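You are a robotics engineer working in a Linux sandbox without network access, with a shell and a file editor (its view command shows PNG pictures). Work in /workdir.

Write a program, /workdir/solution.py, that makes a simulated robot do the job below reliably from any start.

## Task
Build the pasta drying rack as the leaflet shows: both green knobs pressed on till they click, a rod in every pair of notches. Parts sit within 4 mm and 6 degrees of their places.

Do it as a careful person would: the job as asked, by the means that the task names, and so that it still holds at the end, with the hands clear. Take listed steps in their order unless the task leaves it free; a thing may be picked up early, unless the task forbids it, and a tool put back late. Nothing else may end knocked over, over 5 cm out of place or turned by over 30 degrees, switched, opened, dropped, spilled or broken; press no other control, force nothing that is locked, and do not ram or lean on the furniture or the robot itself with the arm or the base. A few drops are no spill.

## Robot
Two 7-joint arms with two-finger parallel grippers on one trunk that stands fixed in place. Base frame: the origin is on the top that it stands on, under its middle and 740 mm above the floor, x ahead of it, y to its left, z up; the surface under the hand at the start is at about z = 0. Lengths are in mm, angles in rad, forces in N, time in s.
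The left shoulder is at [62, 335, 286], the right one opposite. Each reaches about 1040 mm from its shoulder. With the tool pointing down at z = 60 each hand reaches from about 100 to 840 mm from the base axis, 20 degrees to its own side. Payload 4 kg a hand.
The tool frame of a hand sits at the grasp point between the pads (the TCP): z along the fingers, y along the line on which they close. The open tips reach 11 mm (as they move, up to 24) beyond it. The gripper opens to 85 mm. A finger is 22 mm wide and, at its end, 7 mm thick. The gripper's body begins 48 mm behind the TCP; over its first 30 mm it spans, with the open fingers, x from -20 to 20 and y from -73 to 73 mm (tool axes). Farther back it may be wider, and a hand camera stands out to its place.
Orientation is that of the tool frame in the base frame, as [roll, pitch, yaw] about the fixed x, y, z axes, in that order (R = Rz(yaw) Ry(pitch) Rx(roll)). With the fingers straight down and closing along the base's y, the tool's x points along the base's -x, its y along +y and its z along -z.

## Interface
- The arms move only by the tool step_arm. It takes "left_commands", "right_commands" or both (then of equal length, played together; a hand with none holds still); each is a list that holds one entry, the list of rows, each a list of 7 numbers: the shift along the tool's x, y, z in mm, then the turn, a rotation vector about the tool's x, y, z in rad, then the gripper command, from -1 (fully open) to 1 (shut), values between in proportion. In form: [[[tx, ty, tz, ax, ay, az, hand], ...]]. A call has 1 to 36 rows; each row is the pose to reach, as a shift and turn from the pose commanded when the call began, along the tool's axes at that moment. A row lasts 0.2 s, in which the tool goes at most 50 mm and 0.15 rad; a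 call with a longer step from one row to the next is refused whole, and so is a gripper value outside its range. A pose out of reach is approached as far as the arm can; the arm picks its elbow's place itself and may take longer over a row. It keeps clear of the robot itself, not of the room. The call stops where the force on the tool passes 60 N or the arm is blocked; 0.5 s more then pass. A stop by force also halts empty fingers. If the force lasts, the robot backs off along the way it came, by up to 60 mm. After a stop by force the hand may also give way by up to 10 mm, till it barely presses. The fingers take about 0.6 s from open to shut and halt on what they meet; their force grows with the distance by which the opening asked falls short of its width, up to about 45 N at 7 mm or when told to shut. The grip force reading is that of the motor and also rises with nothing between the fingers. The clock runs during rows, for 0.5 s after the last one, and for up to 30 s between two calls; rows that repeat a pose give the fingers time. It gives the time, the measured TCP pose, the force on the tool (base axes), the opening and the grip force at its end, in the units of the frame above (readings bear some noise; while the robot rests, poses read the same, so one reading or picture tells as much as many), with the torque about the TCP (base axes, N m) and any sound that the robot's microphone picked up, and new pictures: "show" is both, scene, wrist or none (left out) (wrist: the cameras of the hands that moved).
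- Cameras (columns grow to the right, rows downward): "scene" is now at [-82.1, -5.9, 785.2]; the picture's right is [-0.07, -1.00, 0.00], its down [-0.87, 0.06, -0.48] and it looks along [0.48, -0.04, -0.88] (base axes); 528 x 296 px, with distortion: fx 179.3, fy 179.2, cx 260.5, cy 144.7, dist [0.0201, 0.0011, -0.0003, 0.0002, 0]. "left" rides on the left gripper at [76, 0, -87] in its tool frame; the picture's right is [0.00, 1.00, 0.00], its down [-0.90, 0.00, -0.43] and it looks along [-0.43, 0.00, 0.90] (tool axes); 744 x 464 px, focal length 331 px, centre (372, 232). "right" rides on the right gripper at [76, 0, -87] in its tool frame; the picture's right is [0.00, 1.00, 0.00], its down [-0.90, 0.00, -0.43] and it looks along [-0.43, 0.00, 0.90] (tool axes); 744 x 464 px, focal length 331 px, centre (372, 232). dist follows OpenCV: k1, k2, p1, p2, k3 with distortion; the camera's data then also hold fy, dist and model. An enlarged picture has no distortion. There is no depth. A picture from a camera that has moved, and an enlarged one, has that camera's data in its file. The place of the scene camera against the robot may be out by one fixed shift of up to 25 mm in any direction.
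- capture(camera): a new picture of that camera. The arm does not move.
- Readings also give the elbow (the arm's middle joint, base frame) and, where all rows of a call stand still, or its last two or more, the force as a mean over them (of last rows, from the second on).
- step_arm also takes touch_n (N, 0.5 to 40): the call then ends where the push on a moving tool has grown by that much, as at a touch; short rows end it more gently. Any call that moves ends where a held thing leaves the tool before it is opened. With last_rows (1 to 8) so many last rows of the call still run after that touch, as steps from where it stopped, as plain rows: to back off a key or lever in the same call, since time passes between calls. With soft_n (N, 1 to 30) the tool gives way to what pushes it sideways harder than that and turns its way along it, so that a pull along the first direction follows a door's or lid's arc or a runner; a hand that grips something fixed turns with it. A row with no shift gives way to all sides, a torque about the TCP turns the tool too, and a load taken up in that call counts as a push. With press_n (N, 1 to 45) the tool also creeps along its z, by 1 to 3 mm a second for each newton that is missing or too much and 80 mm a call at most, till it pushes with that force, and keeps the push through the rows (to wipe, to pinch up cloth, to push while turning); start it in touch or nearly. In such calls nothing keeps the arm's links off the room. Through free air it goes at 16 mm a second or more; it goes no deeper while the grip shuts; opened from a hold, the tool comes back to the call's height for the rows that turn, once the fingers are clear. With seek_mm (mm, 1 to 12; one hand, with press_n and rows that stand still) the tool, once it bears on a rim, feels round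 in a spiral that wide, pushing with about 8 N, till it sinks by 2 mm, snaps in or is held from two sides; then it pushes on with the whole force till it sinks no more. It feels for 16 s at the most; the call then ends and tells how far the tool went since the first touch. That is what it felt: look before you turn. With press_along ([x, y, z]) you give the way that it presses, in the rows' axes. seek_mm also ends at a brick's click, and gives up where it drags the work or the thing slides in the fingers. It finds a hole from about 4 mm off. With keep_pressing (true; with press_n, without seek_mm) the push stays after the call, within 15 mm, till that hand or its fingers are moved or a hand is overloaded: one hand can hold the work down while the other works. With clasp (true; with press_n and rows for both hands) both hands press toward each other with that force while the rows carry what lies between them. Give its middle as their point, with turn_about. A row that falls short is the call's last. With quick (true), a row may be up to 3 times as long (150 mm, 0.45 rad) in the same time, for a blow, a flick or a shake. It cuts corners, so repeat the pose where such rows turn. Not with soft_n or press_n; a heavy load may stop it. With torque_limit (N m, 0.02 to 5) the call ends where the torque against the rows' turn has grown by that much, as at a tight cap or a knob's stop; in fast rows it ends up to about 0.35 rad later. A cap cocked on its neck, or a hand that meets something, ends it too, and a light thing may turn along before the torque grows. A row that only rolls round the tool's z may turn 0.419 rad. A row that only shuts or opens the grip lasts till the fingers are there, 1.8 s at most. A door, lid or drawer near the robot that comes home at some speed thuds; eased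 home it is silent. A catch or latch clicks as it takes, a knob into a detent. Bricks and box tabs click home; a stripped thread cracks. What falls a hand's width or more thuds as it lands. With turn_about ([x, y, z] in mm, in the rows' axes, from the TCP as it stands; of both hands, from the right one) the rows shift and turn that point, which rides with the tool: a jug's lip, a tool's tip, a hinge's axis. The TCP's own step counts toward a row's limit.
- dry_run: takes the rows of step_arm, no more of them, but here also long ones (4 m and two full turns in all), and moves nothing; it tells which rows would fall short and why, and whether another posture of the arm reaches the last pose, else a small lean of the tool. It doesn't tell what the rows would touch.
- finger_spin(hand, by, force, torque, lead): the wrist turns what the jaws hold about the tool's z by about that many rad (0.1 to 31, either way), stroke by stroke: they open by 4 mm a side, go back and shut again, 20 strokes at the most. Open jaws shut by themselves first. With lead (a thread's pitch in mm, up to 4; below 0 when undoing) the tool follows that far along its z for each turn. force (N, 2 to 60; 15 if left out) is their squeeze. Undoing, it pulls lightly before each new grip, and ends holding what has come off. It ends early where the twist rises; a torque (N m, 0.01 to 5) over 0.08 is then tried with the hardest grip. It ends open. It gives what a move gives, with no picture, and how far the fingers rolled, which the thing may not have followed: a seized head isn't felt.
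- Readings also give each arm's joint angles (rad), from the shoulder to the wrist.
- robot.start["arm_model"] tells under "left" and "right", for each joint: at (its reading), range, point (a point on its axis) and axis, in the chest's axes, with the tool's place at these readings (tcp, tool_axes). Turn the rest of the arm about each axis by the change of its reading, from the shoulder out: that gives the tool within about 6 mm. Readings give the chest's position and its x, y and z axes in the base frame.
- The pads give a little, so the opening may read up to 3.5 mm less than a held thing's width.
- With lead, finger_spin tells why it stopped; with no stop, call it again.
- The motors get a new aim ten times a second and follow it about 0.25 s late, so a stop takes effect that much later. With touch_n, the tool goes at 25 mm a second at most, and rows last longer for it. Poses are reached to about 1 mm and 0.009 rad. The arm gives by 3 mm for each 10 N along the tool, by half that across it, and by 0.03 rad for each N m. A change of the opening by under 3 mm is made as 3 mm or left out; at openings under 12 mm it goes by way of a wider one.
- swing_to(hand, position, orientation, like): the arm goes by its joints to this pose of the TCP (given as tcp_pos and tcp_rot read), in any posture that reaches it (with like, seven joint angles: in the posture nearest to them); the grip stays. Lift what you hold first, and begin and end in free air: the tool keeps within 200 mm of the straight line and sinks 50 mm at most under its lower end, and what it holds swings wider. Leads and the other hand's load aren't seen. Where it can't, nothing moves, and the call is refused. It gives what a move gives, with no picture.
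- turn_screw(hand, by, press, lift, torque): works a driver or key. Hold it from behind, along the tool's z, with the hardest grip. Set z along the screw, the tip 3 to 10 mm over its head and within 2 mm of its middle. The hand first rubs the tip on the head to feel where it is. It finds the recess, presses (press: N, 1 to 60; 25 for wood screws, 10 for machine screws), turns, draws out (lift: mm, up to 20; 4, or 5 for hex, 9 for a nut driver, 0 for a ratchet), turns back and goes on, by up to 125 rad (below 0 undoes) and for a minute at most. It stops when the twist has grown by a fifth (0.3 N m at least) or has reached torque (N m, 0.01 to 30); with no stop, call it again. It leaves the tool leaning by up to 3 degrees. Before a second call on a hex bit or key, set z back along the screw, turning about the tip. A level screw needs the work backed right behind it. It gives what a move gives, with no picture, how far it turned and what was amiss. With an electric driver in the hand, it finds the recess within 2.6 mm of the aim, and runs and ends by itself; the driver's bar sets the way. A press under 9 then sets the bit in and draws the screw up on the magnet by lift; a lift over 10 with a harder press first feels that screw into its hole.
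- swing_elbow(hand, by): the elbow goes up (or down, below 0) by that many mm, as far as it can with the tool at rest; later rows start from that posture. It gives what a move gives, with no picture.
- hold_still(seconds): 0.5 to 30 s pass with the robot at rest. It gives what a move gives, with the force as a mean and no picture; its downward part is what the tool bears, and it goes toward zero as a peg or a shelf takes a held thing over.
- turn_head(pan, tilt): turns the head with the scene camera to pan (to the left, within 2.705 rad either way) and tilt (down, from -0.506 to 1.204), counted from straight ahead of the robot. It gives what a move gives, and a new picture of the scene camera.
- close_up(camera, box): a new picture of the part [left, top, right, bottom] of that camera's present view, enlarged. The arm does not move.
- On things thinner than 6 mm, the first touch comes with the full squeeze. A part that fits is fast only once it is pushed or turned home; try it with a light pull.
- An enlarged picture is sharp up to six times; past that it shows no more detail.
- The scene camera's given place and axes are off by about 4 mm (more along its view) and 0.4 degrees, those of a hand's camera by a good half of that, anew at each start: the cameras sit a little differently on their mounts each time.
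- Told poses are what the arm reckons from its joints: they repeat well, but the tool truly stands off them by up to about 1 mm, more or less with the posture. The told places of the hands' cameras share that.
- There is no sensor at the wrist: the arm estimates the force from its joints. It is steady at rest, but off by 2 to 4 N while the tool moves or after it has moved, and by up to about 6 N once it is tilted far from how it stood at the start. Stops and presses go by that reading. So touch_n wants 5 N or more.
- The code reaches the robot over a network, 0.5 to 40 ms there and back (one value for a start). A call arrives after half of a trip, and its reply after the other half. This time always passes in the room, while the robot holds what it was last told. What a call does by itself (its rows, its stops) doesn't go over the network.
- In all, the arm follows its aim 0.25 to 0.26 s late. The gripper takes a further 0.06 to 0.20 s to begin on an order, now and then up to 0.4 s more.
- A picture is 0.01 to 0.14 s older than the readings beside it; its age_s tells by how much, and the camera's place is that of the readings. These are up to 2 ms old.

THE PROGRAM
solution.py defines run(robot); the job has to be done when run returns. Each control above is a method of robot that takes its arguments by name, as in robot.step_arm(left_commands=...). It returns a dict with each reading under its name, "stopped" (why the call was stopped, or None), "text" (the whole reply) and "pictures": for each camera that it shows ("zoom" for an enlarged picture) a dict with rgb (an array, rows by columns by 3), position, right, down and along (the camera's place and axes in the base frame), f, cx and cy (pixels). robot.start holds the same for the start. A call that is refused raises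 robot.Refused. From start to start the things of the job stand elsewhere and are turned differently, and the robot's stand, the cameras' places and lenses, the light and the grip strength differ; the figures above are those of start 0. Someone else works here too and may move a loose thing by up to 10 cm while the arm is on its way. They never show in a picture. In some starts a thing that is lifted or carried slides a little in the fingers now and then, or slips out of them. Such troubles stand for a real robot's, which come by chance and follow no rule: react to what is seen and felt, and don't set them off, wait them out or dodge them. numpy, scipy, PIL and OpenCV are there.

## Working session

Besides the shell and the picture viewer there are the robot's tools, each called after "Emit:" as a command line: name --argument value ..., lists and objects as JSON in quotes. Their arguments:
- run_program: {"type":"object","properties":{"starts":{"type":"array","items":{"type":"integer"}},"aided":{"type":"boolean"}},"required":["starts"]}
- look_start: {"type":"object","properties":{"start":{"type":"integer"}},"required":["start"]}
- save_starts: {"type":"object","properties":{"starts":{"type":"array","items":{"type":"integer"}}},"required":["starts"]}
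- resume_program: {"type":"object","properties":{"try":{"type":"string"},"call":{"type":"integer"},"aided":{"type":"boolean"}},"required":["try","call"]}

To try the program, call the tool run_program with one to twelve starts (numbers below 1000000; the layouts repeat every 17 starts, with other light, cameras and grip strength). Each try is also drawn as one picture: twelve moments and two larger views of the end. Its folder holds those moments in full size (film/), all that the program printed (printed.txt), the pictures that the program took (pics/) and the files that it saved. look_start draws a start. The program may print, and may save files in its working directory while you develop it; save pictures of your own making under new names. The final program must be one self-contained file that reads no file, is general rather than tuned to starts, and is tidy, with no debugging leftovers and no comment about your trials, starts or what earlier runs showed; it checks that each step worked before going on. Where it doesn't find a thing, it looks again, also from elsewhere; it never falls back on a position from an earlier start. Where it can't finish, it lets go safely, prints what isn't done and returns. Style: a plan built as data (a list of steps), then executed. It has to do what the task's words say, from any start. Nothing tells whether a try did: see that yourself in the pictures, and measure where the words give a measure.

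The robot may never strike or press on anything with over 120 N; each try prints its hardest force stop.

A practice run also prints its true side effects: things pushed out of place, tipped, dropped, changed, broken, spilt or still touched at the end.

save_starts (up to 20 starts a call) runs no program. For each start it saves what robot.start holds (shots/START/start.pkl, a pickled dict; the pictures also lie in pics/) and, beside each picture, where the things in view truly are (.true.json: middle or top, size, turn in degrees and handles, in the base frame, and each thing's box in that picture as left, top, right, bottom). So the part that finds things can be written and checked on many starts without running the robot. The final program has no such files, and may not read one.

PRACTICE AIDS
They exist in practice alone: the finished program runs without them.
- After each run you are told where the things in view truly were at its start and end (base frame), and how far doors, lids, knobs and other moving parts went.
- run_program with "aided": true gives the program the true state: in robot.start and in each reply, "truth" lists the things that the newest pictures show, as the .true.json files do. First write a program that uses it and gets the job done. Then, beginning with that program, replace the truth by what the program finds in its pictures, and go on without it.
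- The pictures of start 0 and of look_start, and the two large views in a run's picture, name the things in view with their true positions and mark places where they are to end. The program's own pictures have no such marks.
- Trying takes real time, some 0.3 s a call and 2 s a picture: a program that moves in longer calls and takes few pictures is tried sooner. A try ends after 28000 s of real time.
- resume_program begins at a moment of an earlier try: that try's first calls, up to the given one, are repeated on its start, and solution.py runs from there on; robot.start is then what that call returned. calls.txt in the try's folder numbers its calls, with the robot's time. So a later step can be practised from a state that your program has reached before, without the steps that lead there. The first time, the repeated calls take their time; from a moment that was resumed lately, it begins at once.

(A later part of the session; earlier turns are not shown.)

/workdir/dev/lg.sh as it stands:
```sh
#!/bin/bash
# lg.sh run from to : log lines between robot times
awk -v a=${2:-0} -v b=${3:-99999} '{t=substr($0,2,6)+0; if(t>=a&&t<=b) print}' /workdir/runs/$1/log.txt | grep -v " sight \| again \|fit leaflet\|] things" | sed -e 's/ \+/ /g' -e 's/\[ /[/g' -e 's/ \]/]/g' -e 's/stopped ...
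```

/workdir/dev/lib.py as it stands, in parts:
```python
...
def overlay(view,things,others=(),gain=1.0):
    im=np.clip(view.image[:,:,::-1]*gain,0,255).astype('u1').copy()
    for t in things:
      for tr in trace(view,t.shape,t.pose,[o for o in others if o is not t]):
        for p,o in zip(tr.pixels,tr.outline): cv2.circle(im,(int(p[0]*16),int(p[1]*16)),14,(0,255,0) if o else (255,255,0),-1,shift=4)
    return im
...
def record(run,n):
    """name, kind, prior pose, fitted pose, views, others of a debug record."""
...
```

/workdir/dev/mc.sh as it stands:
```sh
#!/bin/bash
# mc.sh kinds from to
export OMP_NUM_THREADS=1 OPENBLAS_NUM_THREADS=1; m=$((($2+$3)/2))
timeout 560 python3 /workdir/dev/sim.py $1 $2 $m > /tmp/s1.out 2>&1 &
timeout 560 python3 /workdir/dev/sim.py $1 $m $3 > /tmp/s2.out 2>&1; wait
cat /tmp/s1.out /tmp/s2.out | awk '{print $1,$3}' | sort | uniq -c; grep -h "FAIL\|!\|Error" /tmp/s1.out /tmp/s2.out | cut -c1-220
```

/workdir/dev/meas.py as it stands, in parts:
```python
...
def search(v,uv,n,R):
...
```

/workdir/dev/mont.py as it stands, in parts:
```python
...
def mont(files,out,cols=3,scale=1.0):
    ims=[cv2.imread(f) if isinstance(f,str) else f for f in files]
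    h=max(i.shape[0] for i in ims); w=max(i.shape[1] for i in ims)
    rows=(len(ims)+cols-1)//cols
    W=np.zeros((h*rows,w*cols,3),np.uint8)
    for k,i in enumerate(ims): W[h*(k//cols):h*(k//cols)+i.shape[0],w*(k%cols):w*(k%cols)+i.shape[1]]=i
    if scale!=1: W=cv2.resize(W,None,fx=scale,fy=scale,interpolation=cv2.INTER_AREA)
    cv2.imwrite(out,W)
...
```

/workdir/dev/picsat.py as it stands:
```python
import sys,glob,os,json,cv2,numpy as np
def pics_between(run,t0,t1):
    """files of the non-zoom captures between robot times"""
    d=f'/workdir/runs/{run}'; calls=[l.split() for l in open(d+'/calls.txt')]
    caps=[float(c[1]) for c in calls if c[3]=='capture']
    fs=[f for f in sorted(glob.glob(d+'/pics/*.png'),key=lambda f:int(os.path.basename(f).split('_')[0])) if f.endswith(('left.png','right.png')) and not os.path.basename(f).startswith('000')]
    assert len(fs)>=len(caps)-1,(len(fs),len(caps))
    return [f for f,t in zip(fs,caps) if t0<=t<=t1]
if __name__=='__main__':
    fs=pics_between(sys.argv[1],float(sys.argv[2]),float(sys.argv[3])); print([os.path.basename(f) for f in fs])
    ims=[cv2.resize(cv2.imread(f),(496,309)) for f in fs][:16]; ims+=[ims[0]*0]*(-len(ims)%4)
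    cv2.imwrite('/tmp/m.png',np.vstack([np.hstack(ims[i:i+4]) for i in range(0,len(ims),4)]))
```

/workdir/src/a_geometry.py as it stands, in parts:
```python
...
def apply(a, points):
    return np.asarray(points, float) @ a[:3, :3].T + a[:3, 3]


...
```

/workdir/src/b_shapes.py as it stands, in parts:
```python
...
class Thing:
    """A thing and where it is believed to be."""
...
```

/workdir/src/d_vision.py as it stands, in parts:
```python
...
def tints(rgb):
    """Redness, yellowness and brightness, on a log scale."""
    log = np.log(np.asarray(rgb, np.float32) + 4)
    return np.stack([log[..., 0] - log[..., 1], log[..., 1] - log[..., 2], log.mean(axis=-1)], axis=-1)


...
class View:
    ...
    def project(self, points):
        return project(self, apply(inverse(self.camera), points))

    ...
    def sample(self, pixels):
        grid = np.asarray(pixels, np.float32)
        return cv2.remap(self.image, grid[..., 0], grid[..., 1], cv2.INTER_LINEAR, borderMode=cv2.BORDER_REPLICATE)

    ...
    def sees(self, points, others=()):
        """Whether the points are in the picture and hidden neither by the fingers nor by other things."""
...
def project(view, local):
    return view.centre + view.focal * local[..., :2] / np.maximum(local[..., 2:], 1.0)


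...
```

```bash
cd /workdir && sed -n 1,140p dev/sim.py; bash dev/mc.sh post,arm,bar,knob,rod 0 120
```

```text
# kinematic stand-in for the robot: no vision, no contact
exec(open('/workdir/dev/offlib.py').read())
def _set(h,q):
    T=h.arm.forward(q[None])[0][0]; r=h.readings
    r[h.name+'_joint angles']=q.tolist(); r[h.name+'_tcp_pos']=T[:3,3].tolist(); r[h.name+'_tcp_rot']=Rotation.from_matrix(T[:3,:3]).as_euler('xyz').tolist()
def _call(h,control,**a):
    q=h.joints
    if control=='step_arm':
        for row in a[h.name+'_commands'][0]:
            j,ok=h.arm.polish((h.aim@pose(row[:3],row[3:6]))[None],q[None],rounds=5)
            if not ok[0] or min((j[0]-h.arm.low).min(),(h.arm.high-j[0]).min())<0: break
            q=j[0]
        h.readings[h.name+'_width']=max(h.opening,getattr(h,'simw',0) if h.opening==0 else 0)
    if control=='swing_to':
        q=h.arm.polish(pose(a['position'],Rotation.from_euler('xyz',a['orientation']).as_matrix())[None],np.array([a['like']]),rounds=10)[0][0]
    _set(h,q); return {'text':'','stopped':None}
Hand.call=_call
class Sim(Builder):
    def look(self,*a,**k): return []
    def examine(self,choice):
        self.park(self.other(choice.hand)); choice.hand.opening=choice.grasp.opening; choice.hand.simw=choice.grasp.width
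        for k in (0,1): self.travel(choice.hand,choice.path[k],None if k else choice.joints,list(choice.path[k+1:]))
        self.story.append(f'{choice.hand.name[0]}:{choice.grasp.point[0]:.0f},{choice.grasp.point[1]:.0f},{choice.grasp.lean:.2f}')
    def measure_grip(self,hand,views): hand.held.pose=hand.pose@hand.grip
    def measure_mates(self,*a): pass
    def press_home(self,hand,step): self.clicked.add(step.name)
    def confirm(self,hand,step,part): part.pose=step.goal(self.built); self.built[step.name]=part
def sim_for(n):
    o=builder_for(n); o.__class__=Sim; o.story=[]; o.views=[]
    for h in o.hands:
        T=tool_down((130,670*h.side,400),0.6*h.side); _set(h,o.postures(h,T[None,None])[0][0]); h.aim=h.pose; h.opening=24
    return o
import copy
_L={}
def scene(seed,kinds):
    r=np.random.default_rng(seed); n=int(r.integers(17))
    if n not in _L: _L[n]=sim_for(n)
    b=copy.deepcopy(_L[n]); kind=kinds[seed%len(kinds)]
    ks=[i for i,s in enumerate(PLAN) if s.kind==kind]; advance(b,ks[-1]); step=PLAN[ks[-1]]
    th=b.loose(kind)[0]; rests=[x for x in RESTS if x.kind==kind and x.odds>0.5]
    if kind=='post': rests=rests[1:]
    rest=rests[r.integers(len(rests))]; by=b.built['base'].pose[1,3]
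    while True:
        th.pose=rest.placed(r.uniform(90,545),by+r.uniform(-330,330),0,r.uniform(-np.pi,np.pi))
        sp=carried(th.pose[None],part_spheres(th.shape))
        if clearance(sp,b.obstacles(th),b.stands)[0]>-2 and sp[0,:,0].min()>-20 and sp[0,:,0].max()<545: break
    return b,step,th,n,RESTS.index(rest)
def trial(seed,kinds):
    b,step,th,n,ri=scene(seed,kinds); t0=time.time(); start=th.middle.round().astype(int).tolist(); hd=np.degrees(th.heading); errs=0
    for go in range(8):
        try: b.carry_out(step)
        except Trouble as e:
            b.story.append('!'+str(e)); b.setbacks+=1; errs+=1; b.back_off()
            for h in b.hands:
                with suppress(Trouble): b.park(h)
            if errs>=3 or 'can be taken' in str(e): break
        if b.is_done(step): break
    print('OK  ' if b.is_done(step) else 'FAIL',seed,step.kind,'rest',ri,'layout',n,start,f'{hd:.0f} {time.time()-t0:.0f}s',' '.join(b.story),flush=True)
def lean_scene(seed,kinds):
    """a long part with its foot on the table, leaning on the rack"""
    r=np.random.default_rng(seed); n=int(r.integers(17))
    if n not in _L: _L[n]=sim_for(n)
    b=copy.deepcopy(_L[n]); kind=kinds[seed%len(kinds)]
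    ks=[i for i,s in enumerate(PLAN) if s.kind==kind]; k=ks[r.integers(len(ks))]; advance(b,k); step=PLAN[k]
    th=b.loose(kind)[0]; rests=[x for x in RESTS if x.kind==kind and x.size[0]>100]; rest=rests[r.integers(len(rests))]
    base=b.built['base']; L=rest.size[0]
    while True:
        foot=np.r_[base.pose[:2,3]+r.uniform(-260,260,2),rest.size[2]/2]; hd=r.uniform(-np.pi,np.pi)
        if not 60<foot[0]<545: continue
        def at(el):
            ax=np.array([np.cos(hd)*np.cos(el),np.sin(hd)*np.cos(el),np.sin(el)])
            return frame_along(foot+ax*L/2,ax)@rest.placed(0,0,-rest.size[2]/2,flip)
        flip=rest.headings[r.integers(len(rest.headings))]
        for el in np.arange(1.45,0,-0.02):
            th.pose=at(el); sp=carried(th.pose[None],part_spheres(th.shape))
            if clearance(sp,list(b.built.values()))[0]<-1.5: break
        if 0.08<el<1.35 and clearance(sp,[o for o in b.obstacles(th) if o not in b.built.values()],b.stands)[0]>0: break
    if len(b.loose(kind))>1:
        for o in b.loose(kind)[1:]: b.things.remove(o)
    return b,step,th,n,f'{RESTS.index(rest)} el {np.degrees(el):.0f}'
if os.environ.get('LEAN'): scene=lean_scene
if __name__=='__main__':
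    kinds=sys.argv[1].split(',')
    for seed in (range(int(sys.argv[2]),int(sys.argv[3])) if sys.argv[2]!='s' else map(int,sys.argv[3:])): trial(seed,kinds)
      1 FAIL bar
     23 OK arm
     21 OK bar
     22 OK knob
     23 OK post
     22 OK rod
OK   87 bar rest 8 layout 10 [129, 178, 11] 74 116s r:58,-0,0.00 r:92,5,0.87 !there is no free way l:-58,10,0.75 l:-30,6,0.00
FAIL 107 bar rest 8 layout 1 [223, -135, 11] -134 0s !no bar is seen that can be taken to its seat
```

```bash
cd /workdir && bash dev/lg.sh 026_start92 495 760 260 | grep -v "route\|inspect \(post\|arm\|rod\|tie\)" | head -70; echo; bash dev/lg.sh 026_start94 1215 1480 260 | grep -v "route\|inspect \(post\|arm\|knob\|tie\)" | head -50
```

```text
[496.7] reply left [408.9 25.4 290.2] rpy[179.9 0.7 178.2] w 24.4 F [0.8 -0.6 2.4] ["touch
[496.7] insert knob 1 short 0.1 rel [-0.2 0.5 0.1] rpy[-0.1 -0.1 -0.1] F [0.8 -0.6 2.4]
[498.8] reply left [410.1 23.4 288.7] rpy[-179.9 1.3 178.2] w 24.4 F [-0.7 0.7 19.3] ['heard: snap']
[505.7] fit inspect knob 1 [410.6 24.7 259.9] rpy[-0.1 0.7 178.4] sup 1.00 fill 0.98 found 161 miss 0 len 161 #45 moved [-0.2 0.1 -0.6] rpy[-0.1 0.7 0.1]
[505.7] STEP knob 2 cpu 115
[505.7] choice left cost 4.1 thing [425. 157. 13.] grasp (0, 20) lean -0.35 tool [425.7 161. 32.] rpy[180. 20.1 79.9] setdown False q [0.06 0.38 0. 2.13 -0.53 0.74 -1.04]
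[520.5] fit examine knob [424.4 156.2 -1.] rpy[-0. -0. 2.7] sup 1.00 fill 0.74 found 369 miss 3 len 371 #46 moved [-0.6 -0.4 -0.9] rpy[-0. -0. -2.3]
[527.5] fit held knob (1) [421.8 156.8 0.3] rpy[1.3 0.5 -86.8] sup 0.99 fill 0.76 found 136 miss 3 len 139 #47 moved [-0.7 0.2 0.6] rpy[1.6 0.5 0.6] grip [7.2 0.2 30.] rpy[-178.2 -20.5 179.4]
[537.0] fit held knob (1) [140.9 32. 310.9] rpy[-0.2 3. 178.2] sup 0.98 fill 0.76 found 136 miss 3 len 139 #48 moved [-0.6 0.1 0.1] rpy[-0.4 3.1 -0.2] grip [7.8 0.3 29.6] rpy[-178.6 -23.7 179.5]
[539.3] fit held knob (1) [199.8 29.9 301.] rpy[-0.3 -0.2 178.3] sup 0.97 fill 0.79 found 138 miss 6 len 145 #49 moved [-0.2 -0.1 0.1] rpy[-0.4 -0.2 -0.2] grip [7.9 0.1 29.5] rpy[-179. -23.5 179.7]
[539.3] fit mate post [201. 30.2 21.7] rpy[0. 0.2 177.8] sup 0.99 fill 0.99 found 252 miss 11 len 168 #50 moved [0.1 0.1 -1.] rpy[-0.1 0. 0.1]
[542.6] reply left [204.9 29. 301.3] rpy[-179.3 23.9 -1.7] w 24.4 F [0.6 1. 1.7] ["touch
[542.6] insert knob 2 short 10.9 rel [0.1 1. 10.9] rpy[0.2 -0.4 -0.] F [0.6 1. 1.7]
[545.7] fit held knob (1) [139.6 32.7 308.8] rpy[-0.1 0.1 178.5] sup 0.98 fill 0.76 found 136 miss 3 len 139 #51 moved [-0. -0. 0.1] rpy[0.2 -0.1 0.1] grip [7.9 0.1 29.3] rpy[-178.8 -23.4 179.6]
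[548.6] fit held knob (1) [199.2 30.8 299.3] rpy[0.1 0.3 178.6] sup 0.98 fill 0.77 found 141 miss 5 len 146 #52 moved [-0.2 0.1 0.1] rpy[0.3 0.3 0.1] grip [8. 0.2 29.2] rpy[-178.5 -23.6 179.5]
[548.6] fit mate post [200.9 30.1 21.3] rpy[0.1 0.2 177.5] sup 0.97 fill 0.99 found 248 miss 13 len 167 #53 moved [0.1 0.1 -0.4] rpy[0.1 -0. -0.2]
[552.9] reply left [204.8 29.6 301.2] rpy[-178.2 23.6 -1.2] w 24.4 F [-0.4 -0.3 2.4] ["touch
[552.9] insert knob 2 short 11.5 rel [-0.3 0.1 11.5] rpy[-0.4 0. 0.2] F [-0.4 -0.3 2.4]
[556.5] fit held knob (1) [140.1 32.7 308.2] rpy[0. 0.3 178.1] sup 0.99 fill 0.76 found 139 miss 2 len 140 #54 moved [0. 0. 0.] rpy[-0.1 -0. -0.] grip [8. 0.2 29.2] rpy[-178.6 -23.6 179.5]
[559.4] fit held knob (1) [199.3 31.2 298.6] rpy[-0.2 0.3 178.] sup 0.98 fill 0.78 found 143 miss 5 len 147 #55 moved [-0. -0.1 -0.] rpy[-0.2 0. -0.1] grip [8. 0.1 29.2] rpy[-178.9 -23.6 179.6]
[559.4] fit mate post [200.8 30.1 21.6] rpy[0.1 0.1 177.3] sup 0.98 fill 0.98 found 243 miss 16 len 165 #56 moved [0.1 0.1 0.4] rpy[-0. -0. -0.2]
[563.6] reply left [204.5 29. 301.] rpy[-179.3 23.5 -1.6] w 24.4 F [1.6 0. 2.2] ["touch
[563.6] insert knob 2 short 10.9 rel [0.1 1. 10.9] rpy[0.3 0.1 0.2] F [1.6 0. 2.2]
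[567.3] fit held knob (1) [141. 33.1 308.3] rpy[0.1 0.2 178.1] sup 0.99 fill 0.77 found 138 miss 2 len 139 #57 moved [-0. 0.1 0.] rpy[0.3 0.1 0.1] grip [8. 0.2 29.2] rpy[-178.5 -23.8 179.5]
[569.4] fit held knob (1) [200.4 30.9 299.4] rpy[-0.1 0.1 178.1] sup 0.98 fill 0.78 found 147 miss 5 len 152 #58 moved [-0.1 -0.1 0.] rpy[-0.2 -0.1 -0.1] grip [8.1 0.2 29.1] rpy[-178.8 -23.7 179.6]
[569.4] fit mate post [200.7 30. 22.1] rpy[0.1 -0. 177.4] sup 0.99 fill 0.99 found 246 miss 14 len 166 #59 moved [0.1 0.1 0.4] rpy[0.1 -0.1 0.1]
[573.7] reply left [205.3 30. 301.3] rpy[-178.7 23.8 -1.9] w 24.4 F [0.7 0. 0.8] ["touch
[573.7] insert knob 2 short 10.8 rel [0.7 0. 10.8] rpy[-0.1 -0.1 -0.3] F [0.7 0. 0.8]
[576.7] fit held knob (1) [140. 33. 308.1] rpy[-0.2 0. 178.5] sup 0.98 fill 0.77 found 135 miss 3 len 138 #60 moved [0.1 -0. -0.1] rpy[-0.1 -0.2 -0.] grip [8. 0.1 29.2] rpy[-178.9 -23.5 179.6]
[579.6] fit held knob (1) [199.6 31.1 299.7] rpy[-0.1 0.2 178.6] sup 0.98 fill 0.77 found 141 miss 5 len 146 #61 moved [-0.2 0. 0.1] rpy[0.1 0.2 0.] grip [8.1 0.2 29.1] rpy[-178.8 -23.8 179.6]
[579.6] fit mate post [200.6 29.9 20.8] rpy[0.1 0.2 177.2] sup 0.99 fill 0.99 found 247 miss 10 len 162 #62 moved [0. 0.1 -1.3] rpy[-0. 0.2 -0.3]
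[583.8] reply left [203.5 29.5 301.2] rpy[-178.8 23.7 -1.4] w 24.4 F [1.2 -0.3 0.1] ["touch
[583.8] insert knob 2 short 12.0 rel [-0.3 0.4 12.] rpy[-0.1 0. 0.2] F [1.2 -0.3 0.1]
[587.3] fit held knob (1) [139.7 33.1 307.] rpy[0.3 0.6 178.] sup 0.98 fill 0.77 found 140 miss 3 len 143 #63 moved [-0. -0. -0.1] rpy[-0. 0.3 -0.] grip [8.1 0.1 29.1] rpy[-178.8 -24.1 179.6]
[590.2] fit held knob (1) [200.4 30.6 298.3] rpy[0.1 0.5 178.1] sup 0.97 fill 0.79 found 147 miss 6 len 153 #64 moved [-0.2 0.1 0.1] rpy[0.1 0.4 0.] grip [8.3 0.2 28.9] rpy[-178.7 -24.5 179.5]
[590.2] fit mate post [200.5 29.9 21.6] rpy[0.1 -0. 177.2] sup 0.97 fill 0.98 found 245 miss 17 len 168 #65 moved [0.1 -0. 0.8] rpy[0. -0.2 0.]
[593.5] reply left [205.4 31.1 301.1] rpy[-178.9 24.6 -1.9] w 24.4 F [0.5 -0.9 1.8] ["touch
[593.5] insert knob 2 short 11.3 rel [-0.3 -0.2 11.3] rpy[0.1 -0.1 -0.2] F [0.5 -0.9 1.8]
[597.1] fit held knob (1) [140. 32.2 308.1] rpy[0.4 -0. 178.7] sup 0.98 fill 0.77 found 137 miss 5 len 142 #66 moved [0.2 0. -0.1] rpy[0.3 -0.5 0.1] grip [8.1 0.2 29.1] rpy[-178.3 -24. 179.4]
[599.3] fit held knob (1) [200.5 30.3 299.2] rpy[-0.4 0.8 178.4] sup 0.96 fill 0.77 found 143 miss 8 len 151 #67 moved [-0.3 -0. 0.1] rpy[-0.4 0.6 -0.2] grip [8.3 0.2 28.9] rpy[-178.8 -24.6 179.6]
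[599.3] fit mate post [200.4 29.9 22.1] rpy[0.1 -0.1 177.] sup 0.99 fill 0.98 found 253 miss 11 len 169 #68 moved [0.1 0. 0.5] rpy[-0. -0. -0.2]
[602.6] reply left [205.3 28.4 301.2] rpy[-179. 24.5 -1.6] w 24.4 F [1.1 -0.4 1.4] ["touch
[602.6] insert knob 2 short 10.9 rel [-0.2 0.6 10.9] rpy[0.1 0.1 0.] F [1.1 -0.4 1.4]
[603.5] TROUBLE Trouble("the knob doesn't go in") ['_carry_out:2308', 'carry_out:2159', '_insert2:2312', 'insert:2093']
[615.6] fit held knob (1) [294.1 -103.9 60.3] rpy[-0.1 -0. 59.9] sup 0.98 fill 0.73 found 135 miss 3 len 139 #69 moved [0.7 -0.1 -0.5] rpy[-0.2 -0.1 -0.1] grip [7.9 0.1 29.6] rpy[-179.1 -24.5 179.7]
[615.6] setdown [295. -105. 0.] rpy[0. 0. 60.]
[618.8] reply left [291.2 -108.3 30.4] rpy[-179.1 24.5 -120.1] w 24.4 F [-1.9 0.1 2.6] ["touch
[696.2] fit inspect knob 1 [410.3 25. 260.8] rpy[0.2 2. 178.3] sup 0.87 fill 0.95 found 363 miss 44 len 407 #75 moved [-0.2 0.2 0.2] rpy[0.2 2. -0.]
[696.2] fit inspect knob 2 [203.1 30.6 259.3] rpy[-0. -0.1 178.3] sup 0.24 fill 0.00 found 72 miss 229 len 301 #76 moved [-2.9 -0.1 -0.1] rpy[-0. -0.1 -0.]
[696.2] STEP knob 2 cpu 150
[696.2] choice left cost 2.7 thing [295. -103. 13.] grasp (0, 20) lean 0.0 tool [294.6 -103. 30.] rpy[180. -0. -129.6] setdown False q [1.04 0.7 -0. 1.42 -0. 1.02 1.23]
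[732.0] fit examine knob [294. -103.4 -0.5] rpy[0. -0. 6.4] sup 0.94 fill 0.75 found 326 miss 26 len 351 #83 moved [-0.6 -0.3 -0.1] rpy[0. -0. 1.]
[740.2] fit held knob (1) [295.1 -103.3 -0.7] rpy[-0.6 0.1 66.5] sup 0.97 fill 0.69 found 125 miss 5 len 130 #84 moved [0.6 -0.3 -0.5] rpy[-0.8 0.1 -0.] grip [-0.4 -0.3 31.8] rpy[179.2 -0.1 -180.]
[750.6] fit held knob (1) [141. 31.3 308.7] rpy[0. 0.5 178.3] sup 1.00 fill 0.73 found 132 miss 0 len 132 #85 moved [-0.2 0.1 0.2] rpy[0.1 0.5 0.] grip [-0.2 -0.2 31.6] rpy[179.4 -0.6 -180.]
[752.8] fit held knob (1) [200.3 30. 299.] rpy[-0.2 -0.1 178.4] sup 1.00 fill 0.77 found 168 miss 0 len 168 #86 moved [0. -0. -0.] rpy[-0.2 -0.2 -0.] grip [-0.3 -0.3 31.6] rpy[179.2 -0.4 -180.]
[752.8] fit mate post [201.3 30.6 21.9] rpy[-0. 0.1 179.] sup 0.90 fill 1.00 found 277 miss 37 len 187 #87 moved [0. 0. 1.] rpy[-0. -0.2 0.8]
[757.5] reply left [201.8 30.6 292.2] rpy[179.4 0.6 -1.6] w 24.9 F [-0.9 0.4 1.7] ["touch
[757.5] insert knob 2 short 0.2 rel [-0.2 -0.1 0.2] rpy[-0.2 -0.2 0.] F [-0.9 0.4 1.7]
[759.6] reply left [201.9 29.9 290.8] rpy[178.9 0.2 -1.6] w 24.9 F [-0.2 0.5 18.2] ['heard: snap']

[1234.2] fit examine rod [297.2 -257.6 26.1] rpy[-0. -0.4 94.1] sup 1.00 fill 0.14 found 791 miss 3 len 795 #133 moved [0.9 -0.1 -3.9] rpy[0. -0.5 -0.]
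[1242.5] fit held rod (1) [296.3 -257.6 28.] rpy[0.2 0.1 93.7] sup 1.00 fill 0.11 found 187 miss 0 len 187 #134 moved [0.2 -0.1 1.4] rpy[-0. 0.4 -0.1] grip [-51.1 -0.1 12.2] rpy[180. -0.4 -179.9]
[1245.4] TROUBLE Trouble("the rod isn't seen in the fingers") ['_carry_out:2308', 'carry_out:2152', 'seize:2003', 'measure_grip:2033']
[1324.5] fit inspect rod 1 [293.4 -39.4 243.8] rpy[0.1 0.1 5.2] sup 0.93 fill 0.99 found 1761 miss 116 len 1877 #142 moved [0. 0.4 -0.8] rpy[0.1 0.1 0.]
[1324.5] fit inspect rod 2 [287. 39.8 244.7] rpy[-0. -0. 5.3] sup 0.87 fill 0.80 found 1681 miss 222 len 1902 #143 moved [0.7 -0.1 -0.1] rpy[-0. -0. 0.2]
[1324.5] fit inspect rod 3 [295.3 -74.7 243.7] rpy[-0. 0.1 5.] sup 0.95 fill 1.00 found 1805 miss 83 len 1889 #144 moved [-1.2 0.1 -0.9] rpy[-0. 0.1 -0.2]
[1324.5] fit inspect rod 4 [269.8 71.2 245.7] rpy[-0. 0. 5.2] sup 0.19 fill 0.03 found 332 miss 1483 len 1815 #145 moved [-13.6 -2.3 1.] rpy[-0. 0. 0.]
[1324.5] fit inspect rod 5 [298.3 -108.6 244.2] rpy[-0. -0.4 6.1] sup 0.14 fill 0.07 found 261 miss 1606 len 1867 #146 moved [-1.2 1. -0.3] rpy[-0. -0.4 1.]
[1324.5] fit inspect rod 6 [304.8 111.1 243.5] rpy[-0. 0.7 4.5] sup 0.19 fill 0.02 found 354 miss 1549 len 1903 #147 moved [24.9 -0.8 -1.4] rpy[-0. 0.7 -0.6]
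[1324.5] STEP rod 4 cpu 270
[1324.5] choice left cost 3.9 thing [295. -256. 26.] grasp (-50, 0) lean 0.0 tool [298.1 -306. 38.7] rpy[-180. -0.4 -86.2] setdown False q [1.28 1. -0. 0.76 -0. 1.37 0.22]
[1351.1] fit examine rod [296. -257.5 27.4] rpy[-0. 0.1 93.7] sup 1.00 fill 0.14 found 789 miss 0 len 789 #148 moved [-1.4 -1.2 1.4] rpy[0. -0.3 -0.2]
[1357.7] fit held rod (1) [296.2 -257.5 28.1] rpy[0.2 -0.1 93.9] sup 1.00 fill 0.11 found 190 miss 0 len 190 #149 moved [-0.1 0.1 0.3] rpy[0. -0.4 0.] grip [-50.2 0.1 12.2] rpy[-180. 0.4 180.]
[1360.6] TROUBLE Trouble("the rod isn't seen in the fingers") ['_carry_out:2308', 'carry_out:2152', 'seize:2003', 'measure_grip:2033']
[1438.7] fit inspect rod 1 [293.7 -39.1 243.9] rpy[-0.1 0.1 5.2] sup 0.92 fill 0.99 found 1756 miss 130 len 1886 #157 moved [0. 0.6 -0.5] rpy[-0.1 0.1 0.]
[1438.7] fit inspect rod 2 [287.2 39.8 244.4] rpy[-0. -0. 5.3] sup 0.90 fill 0.75 found 1735 miss 184 len 1919 #158 moved [0.5 -0.2 -0.1] rpy[-0. -0. 0.1]
[1438.7] fit inspect rod 3 [295.5 -74.5 243.8] rpy[0.1 0. 4.9] sup 0.93 fill 0.99 found 1772 miss 120 len 1891 #159 moved [-1.2 0.3 -0.5] rpy[0.1 0. -0.2]
[1438.7] fit inspect rod 4 [271.9 73.2 244.] rpy[-0. -0.8 5.6] sup 0.20 fill 0.03 found 375 miss 1509 len 1883 #160 moved [-11.7 -0.5 -0.5] rpy[-0. -0.8 0.5]
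[1438.7] fit inspect rod 5 [299.6 -109.6 243.9] rpy[-0. 0. 5.2] sup 0.16 fill 0.06 found 287 miss 1641 len 1928 #161 moved [-0.2 -0.1 -0.3] rpy[-0. 0. 0.1]
[1438.7] fit inspect rod 6 [257.5 108.1 243.6] rpy[-0. 0.8 4.3] sup 0.17 fill 0.01 found 310 miss 1625 len 1936 #162 moved [-23. 0.5 -1.] rpy[-0. 0.8 -0.9]
[1438.7] STEP rod 4 cpu 288
[1438.7] choice left cost 6.2 thing [295. -256. 28.] grasp (-50, 0) lean 0.0 tool [291.8 -206.4 39.6] rpy[180. 0.6 94.2] setdown False q [1.35 0.86 0.58 1.16 -0.46 1.24 -2.43]
[1465.7] fit examine rod [296.3 -257.2 26.9] rpy[-0. 0. 93.9] sup 0.98 fill 0.13 found 767 miss 16 len 783 #163 moved [-0.8 -0.9 -1.] rpy[0. -0.6 -0.2]
[1472.5] fit held rod (1) [297.5 -257.3 27.8] rpy[0.1 0. -86.] sup 0.99 fill 0.26 found 188 miss 3 len 191 #164 moved [-0.3 0.2 0.5] rpy[0. 0. 0.1] grip [-49.4 0.2 11.7] rpy[-180. -0. 179.9]
```

```bash
cd /workdir && cat > /tmp/q6.py <<'E'
__name__='x'
exec(open('/workdir/dev/offlib.py').read())
ims=[]
for run,ns in (('026_start94',(133,134)),('026_start92',(49,50))):
  for n in ns:
    name,kind,p0,p1,views,others=record(run,n)
    for v in views[-3:]:
        ims.append(overlay(v,[Thing(kind,p1)],others))
        if kind=='rod':
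            pts=apply(p1,np.outer(np.linspace(-130,130,14),X)); s=v.sees(pts); t=tints(v.sample(v.project(pts)[None]))[0]-v.table
            print(n,v.table,v.sample(v.project(pts)[None])[0][s].mean(axis=0),t[s].round(2).tolist())
cv2.imwrite('/tmp/m.png',mont(ims,3) if False else np.vstack([np.hstack((ims+[ims[0]*0]*3)[k:k+3]) for k in range(0,len(ims),3)]))
E
export OMP_NUM_THREADS=1; python3 /tmp/q6.py
python3 - <<'E'
import glob,re,collections
st=collections.defaultdict(list); fills=collections.defaultdict(list)
for f in sorted(glob.glob('/workdir/runs/0[12][0-9]_start*/log.txt')):
    run=f.split('/')[-2]
    if int(run[:3])<19: continue
    lean=None
    for l in open(f):
        m=re.search(r'choice .* lean (\S+)',l)
        if m: lean=float(m[1]); first=True
        m=re.search(r'insert (\w+).* short (\S+)',l)
        if m:
            s=float(m[2]); k=m[1]; ok=s<{'post':6,'arm':6,'tie':6,'knob':5.5,'rod':7.5}[k]
            if first: st[k,lean].append((ok,run))
            first=False
        m=re.search(r'fit (held|examine) (\w+).* sup (\S+) fill (\S+)',l)
        if m and float(m[3])>0.85: fills[m[1],m[2]].append((float(m[4]),run))
for k,v in sorted(st.items()): print(k,len(v),'first try failed:',[r for ok,r in v if not ok])
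for k,v in sorted(fills.items()): print(k,len(v),sorted(v)[:12])
E
```

```text
133 [0.149 0.29  5.147] [176.298 147.631 102.116] [[0.0, 0.029999999329447746, -0.05999999865889549], [0.009999999776482582, 0.05000000074505806, -0.12999999523162842], [0.019999999552965164, 0.05999999865889549, -0.1599999964237213], [0.029999999329447746, 0.07000000029802322, -0.23999999463558197], [0.03999999910593033, 0.09000000357627869, -0.25999999046325684], [0.03999999910593033, 0.10000000149011612, -0.23999999463558197], [0.03999999910593033, 0.09000000357627869, -0.23000000417232513]]
133 [0.149 0.29  5.304] [211.315 174.104 117.955] [[0.009999999776482582, 0.05000000074505806, -0.09000000357627869], [0.019999999552965164, 0.05000000074505806, -0.10999999940395355], [0.019999999552965164, 0.05000000074505806, -0.17000000178813934], [0.029999999329447746, 0.07000000029802322, -0.23999999463558197], [0.03999999910593033, 0.09000000357627869, -0.20999999344348907], [0.03999999910593033, 0.10000000149011612, -0.18000000715255737], [0.03999999910593033, 0.10000000149011612, -0.18000000715255737], [0.05000000074505806, 0.09000000357627869, -0.18000000715255737], [0.03999999910593033, 0.09000000357627869, -0.1899999976158142], [0.05000000074505806, 0.09000000357627869, -0.20000000298023224], [0.05000000074505806, 0.10000000149011612, -0.20000000298023224], [0.05000000074505806, 0.10999999940395355, -0.20000000298023224], [0.07000000029802322, 0.12999999523162842, -0.20999999344348907], [0.07000000029802322, 0.14000000059604645, -0.23000000417232513]]
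134 [0.149 0.29  5.185] [147.941 123.544  85.684] [[-0.0, 0.029999999329447746, -0.11999999731779099], [0.009999999776482582, 0.05000000074505806, -0.10000000149011612], [0.009999999776482582, 0.029999999329447746, -0.25999999046325684], [0.019999999552965164, 0.05999999865889549, -0.44999998807907104], [0.07000000029802322, 0.11999999731779099, -1.5099999904632568], [0.05999999865889549, 0.07999999821186066, -0.7400000095367432], [0.05999999865889549, 0.09000000357627869, -0.4000000059604645], [0.03999999910593033, 0.09000000357627869, -0.20999999344348907]]
('arm', -0.35) 1 first try failed: []
('arm', 0.0) 128 first try failed: []
('arm', 0.35) 19 first try failed: []
('knob', -0.35) 30 first try failed: ['019_start17', '020_start44', '023_start75', '025_start80', '026_start101', '026_start92', '026_start95', '026_start97']
('knob', 0.0) 116 first try failed: ['019_start17', '019_start20', '019_start21', '021_start53', '023_start67', '023_start68', '023_start73', '025_start83', '025_start89', '026_start94']
('post', -0.26) 5 first try failed: []
('post', 0.0) 146 first try failed: ['020_start29', '020_start44']
('rod', -0.3) 7 first try failed: []
('rod', 0.0) 403 first try failed: ['019_start17']
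('rod', 0.3) 8 first try failed: []
('tie', 0.0) 74 first try failed: ['022_start63', '026_start93']
('examine', 'arm') 181 [(0.63, '022_start64'), (0.7, '020_start32'), (0.71, '022_start65'), (0.72, '025_start84'), (0.72, '025_start89'), (0.73, '022_start66'), (0.75, '022_start60'), (0.75, '023_start77'), (0.75, '023_start78'), (0.75, '025_start89'), (0.76, '019_start22'), (0.76, '020_start31')]
('examine', 'bar') 96 [(0.81, '020_start42'), (0.81, '023_start78'), (0.83, '026_start98'), (0.84, '020_start31'), (0.85, '020_start35'), (0.86, '019_start17'), (0.86, '019_start24'), (0.86, '020_start36'), (0.86, '021_start54'), (0.86, '023_start70'), (0.86, '023_start75'), (0.86, '026_start97')]
('examine', 'knob') 192 [(0.58, '025_start78'), (0.59, '023_start78'), (0.6, '023_start78'), (0.6, '025_start78'), (0.62, '025_start78'), (0.64, '019_start22'), (0.64, '025_start78'), (0.66, '020_start34'), (0.67, '020_start32'), (0.67, '022_start63'), (0.67, '026_start90'), (0.68, '019_start24')]
('examine', 'post') 176 [(0.5, '023_start78'), (0.65, '019_start28'), (0.65, '025_start78'), (0.67, '021_start51'), (0.68, '019_start24'), (0.68, '020_start32'), (0.68, '021_start54'), (0.7, '022_start66'), (0.71, '019_start26'), (0.72, '023_start67'), (0.72, '025_start87'), (0.73, '020_start35')]
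('examine', 'rod') 464 [(0.13, '026_start94'), (0.14, '026_start94'), (0.14, '026_start94'), (0.2, '026_start94'), (0.24, '023_start74'), (0.27, '025_start88'), (0.33, '023_start74'), (0.36, '025_start80'), (0.38, '022_start63'), (0.43, '019_start21'), (0.44, '022_start62'), (0.45, '019_start26')]
('held', 'arm') 487 [(0.01, '022_start64'), (0.37, '023_start78'), (0.38, '025_start78'), (0.43, '022_start62'), (0.46, '023_start78'), (0.48, '022_start62'), (0.48, '025_start78'), (0.5, '026_start95'), (0.51, '019_start27'), (0.59, '021_start54'), (0.61, '020_start44'), (0.71, '019_start27')]
('held', 'bar') 260 [(0.69, '020_start35'), (0.69, '021_start52'), (0.71, '023_start77'), (0.71, '023_start78'), (0.72, '025_start78'), (0.74, '020_start42'), (0.75, '020_start32'), (0.76, '026_start95'), (0.77, '019_start25'), (0.79, '022_start60'), (0.79, '022_start63'), (0.79, '023_start69')]
('held', 'knob') 608 [(0.27, '021_start53'), (0.28, '022_start63'), (0.37, '023_start78'), (0.4, '020_start44'), (0.41, '025_start78'), (0.42, '026_start93'), (0.43, '020_start29'), (0.43, '023_start70'), (0.43, '026_start97'), (0.44, '021_start54'), (0.44, '026_start97'), (0.45, '020_start32')]
('held', 'post') 505 [(0.7, '022_start61'), (0.76, '022_start61'), (0.78, '022_start61'), (0.8, '022_start61'), (0.82, '019_start21'), (0.82, '019_start26'), (0.82, '026_start100'), (0.83, '023_start67'), (0.83, '026_start101'), (0.84, '020_start30'), (0.85, '019_start27'), (0.85, '020_start34')]
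('held', 'rod') 1374 [(0.11, '026_start94'), (0.11, '026_start94'), (0.26, '023_start74'), (0.26, '026_start94'), (0.27, '026_start94'), (0.33, '025_start88'), (0.43, '022_start62'), (0.45, '022_start63'), (0.46, '022_start62'), (0.46, '022_start64'), (0.47, '019_start26'), (0.47, '022_start64')]
```

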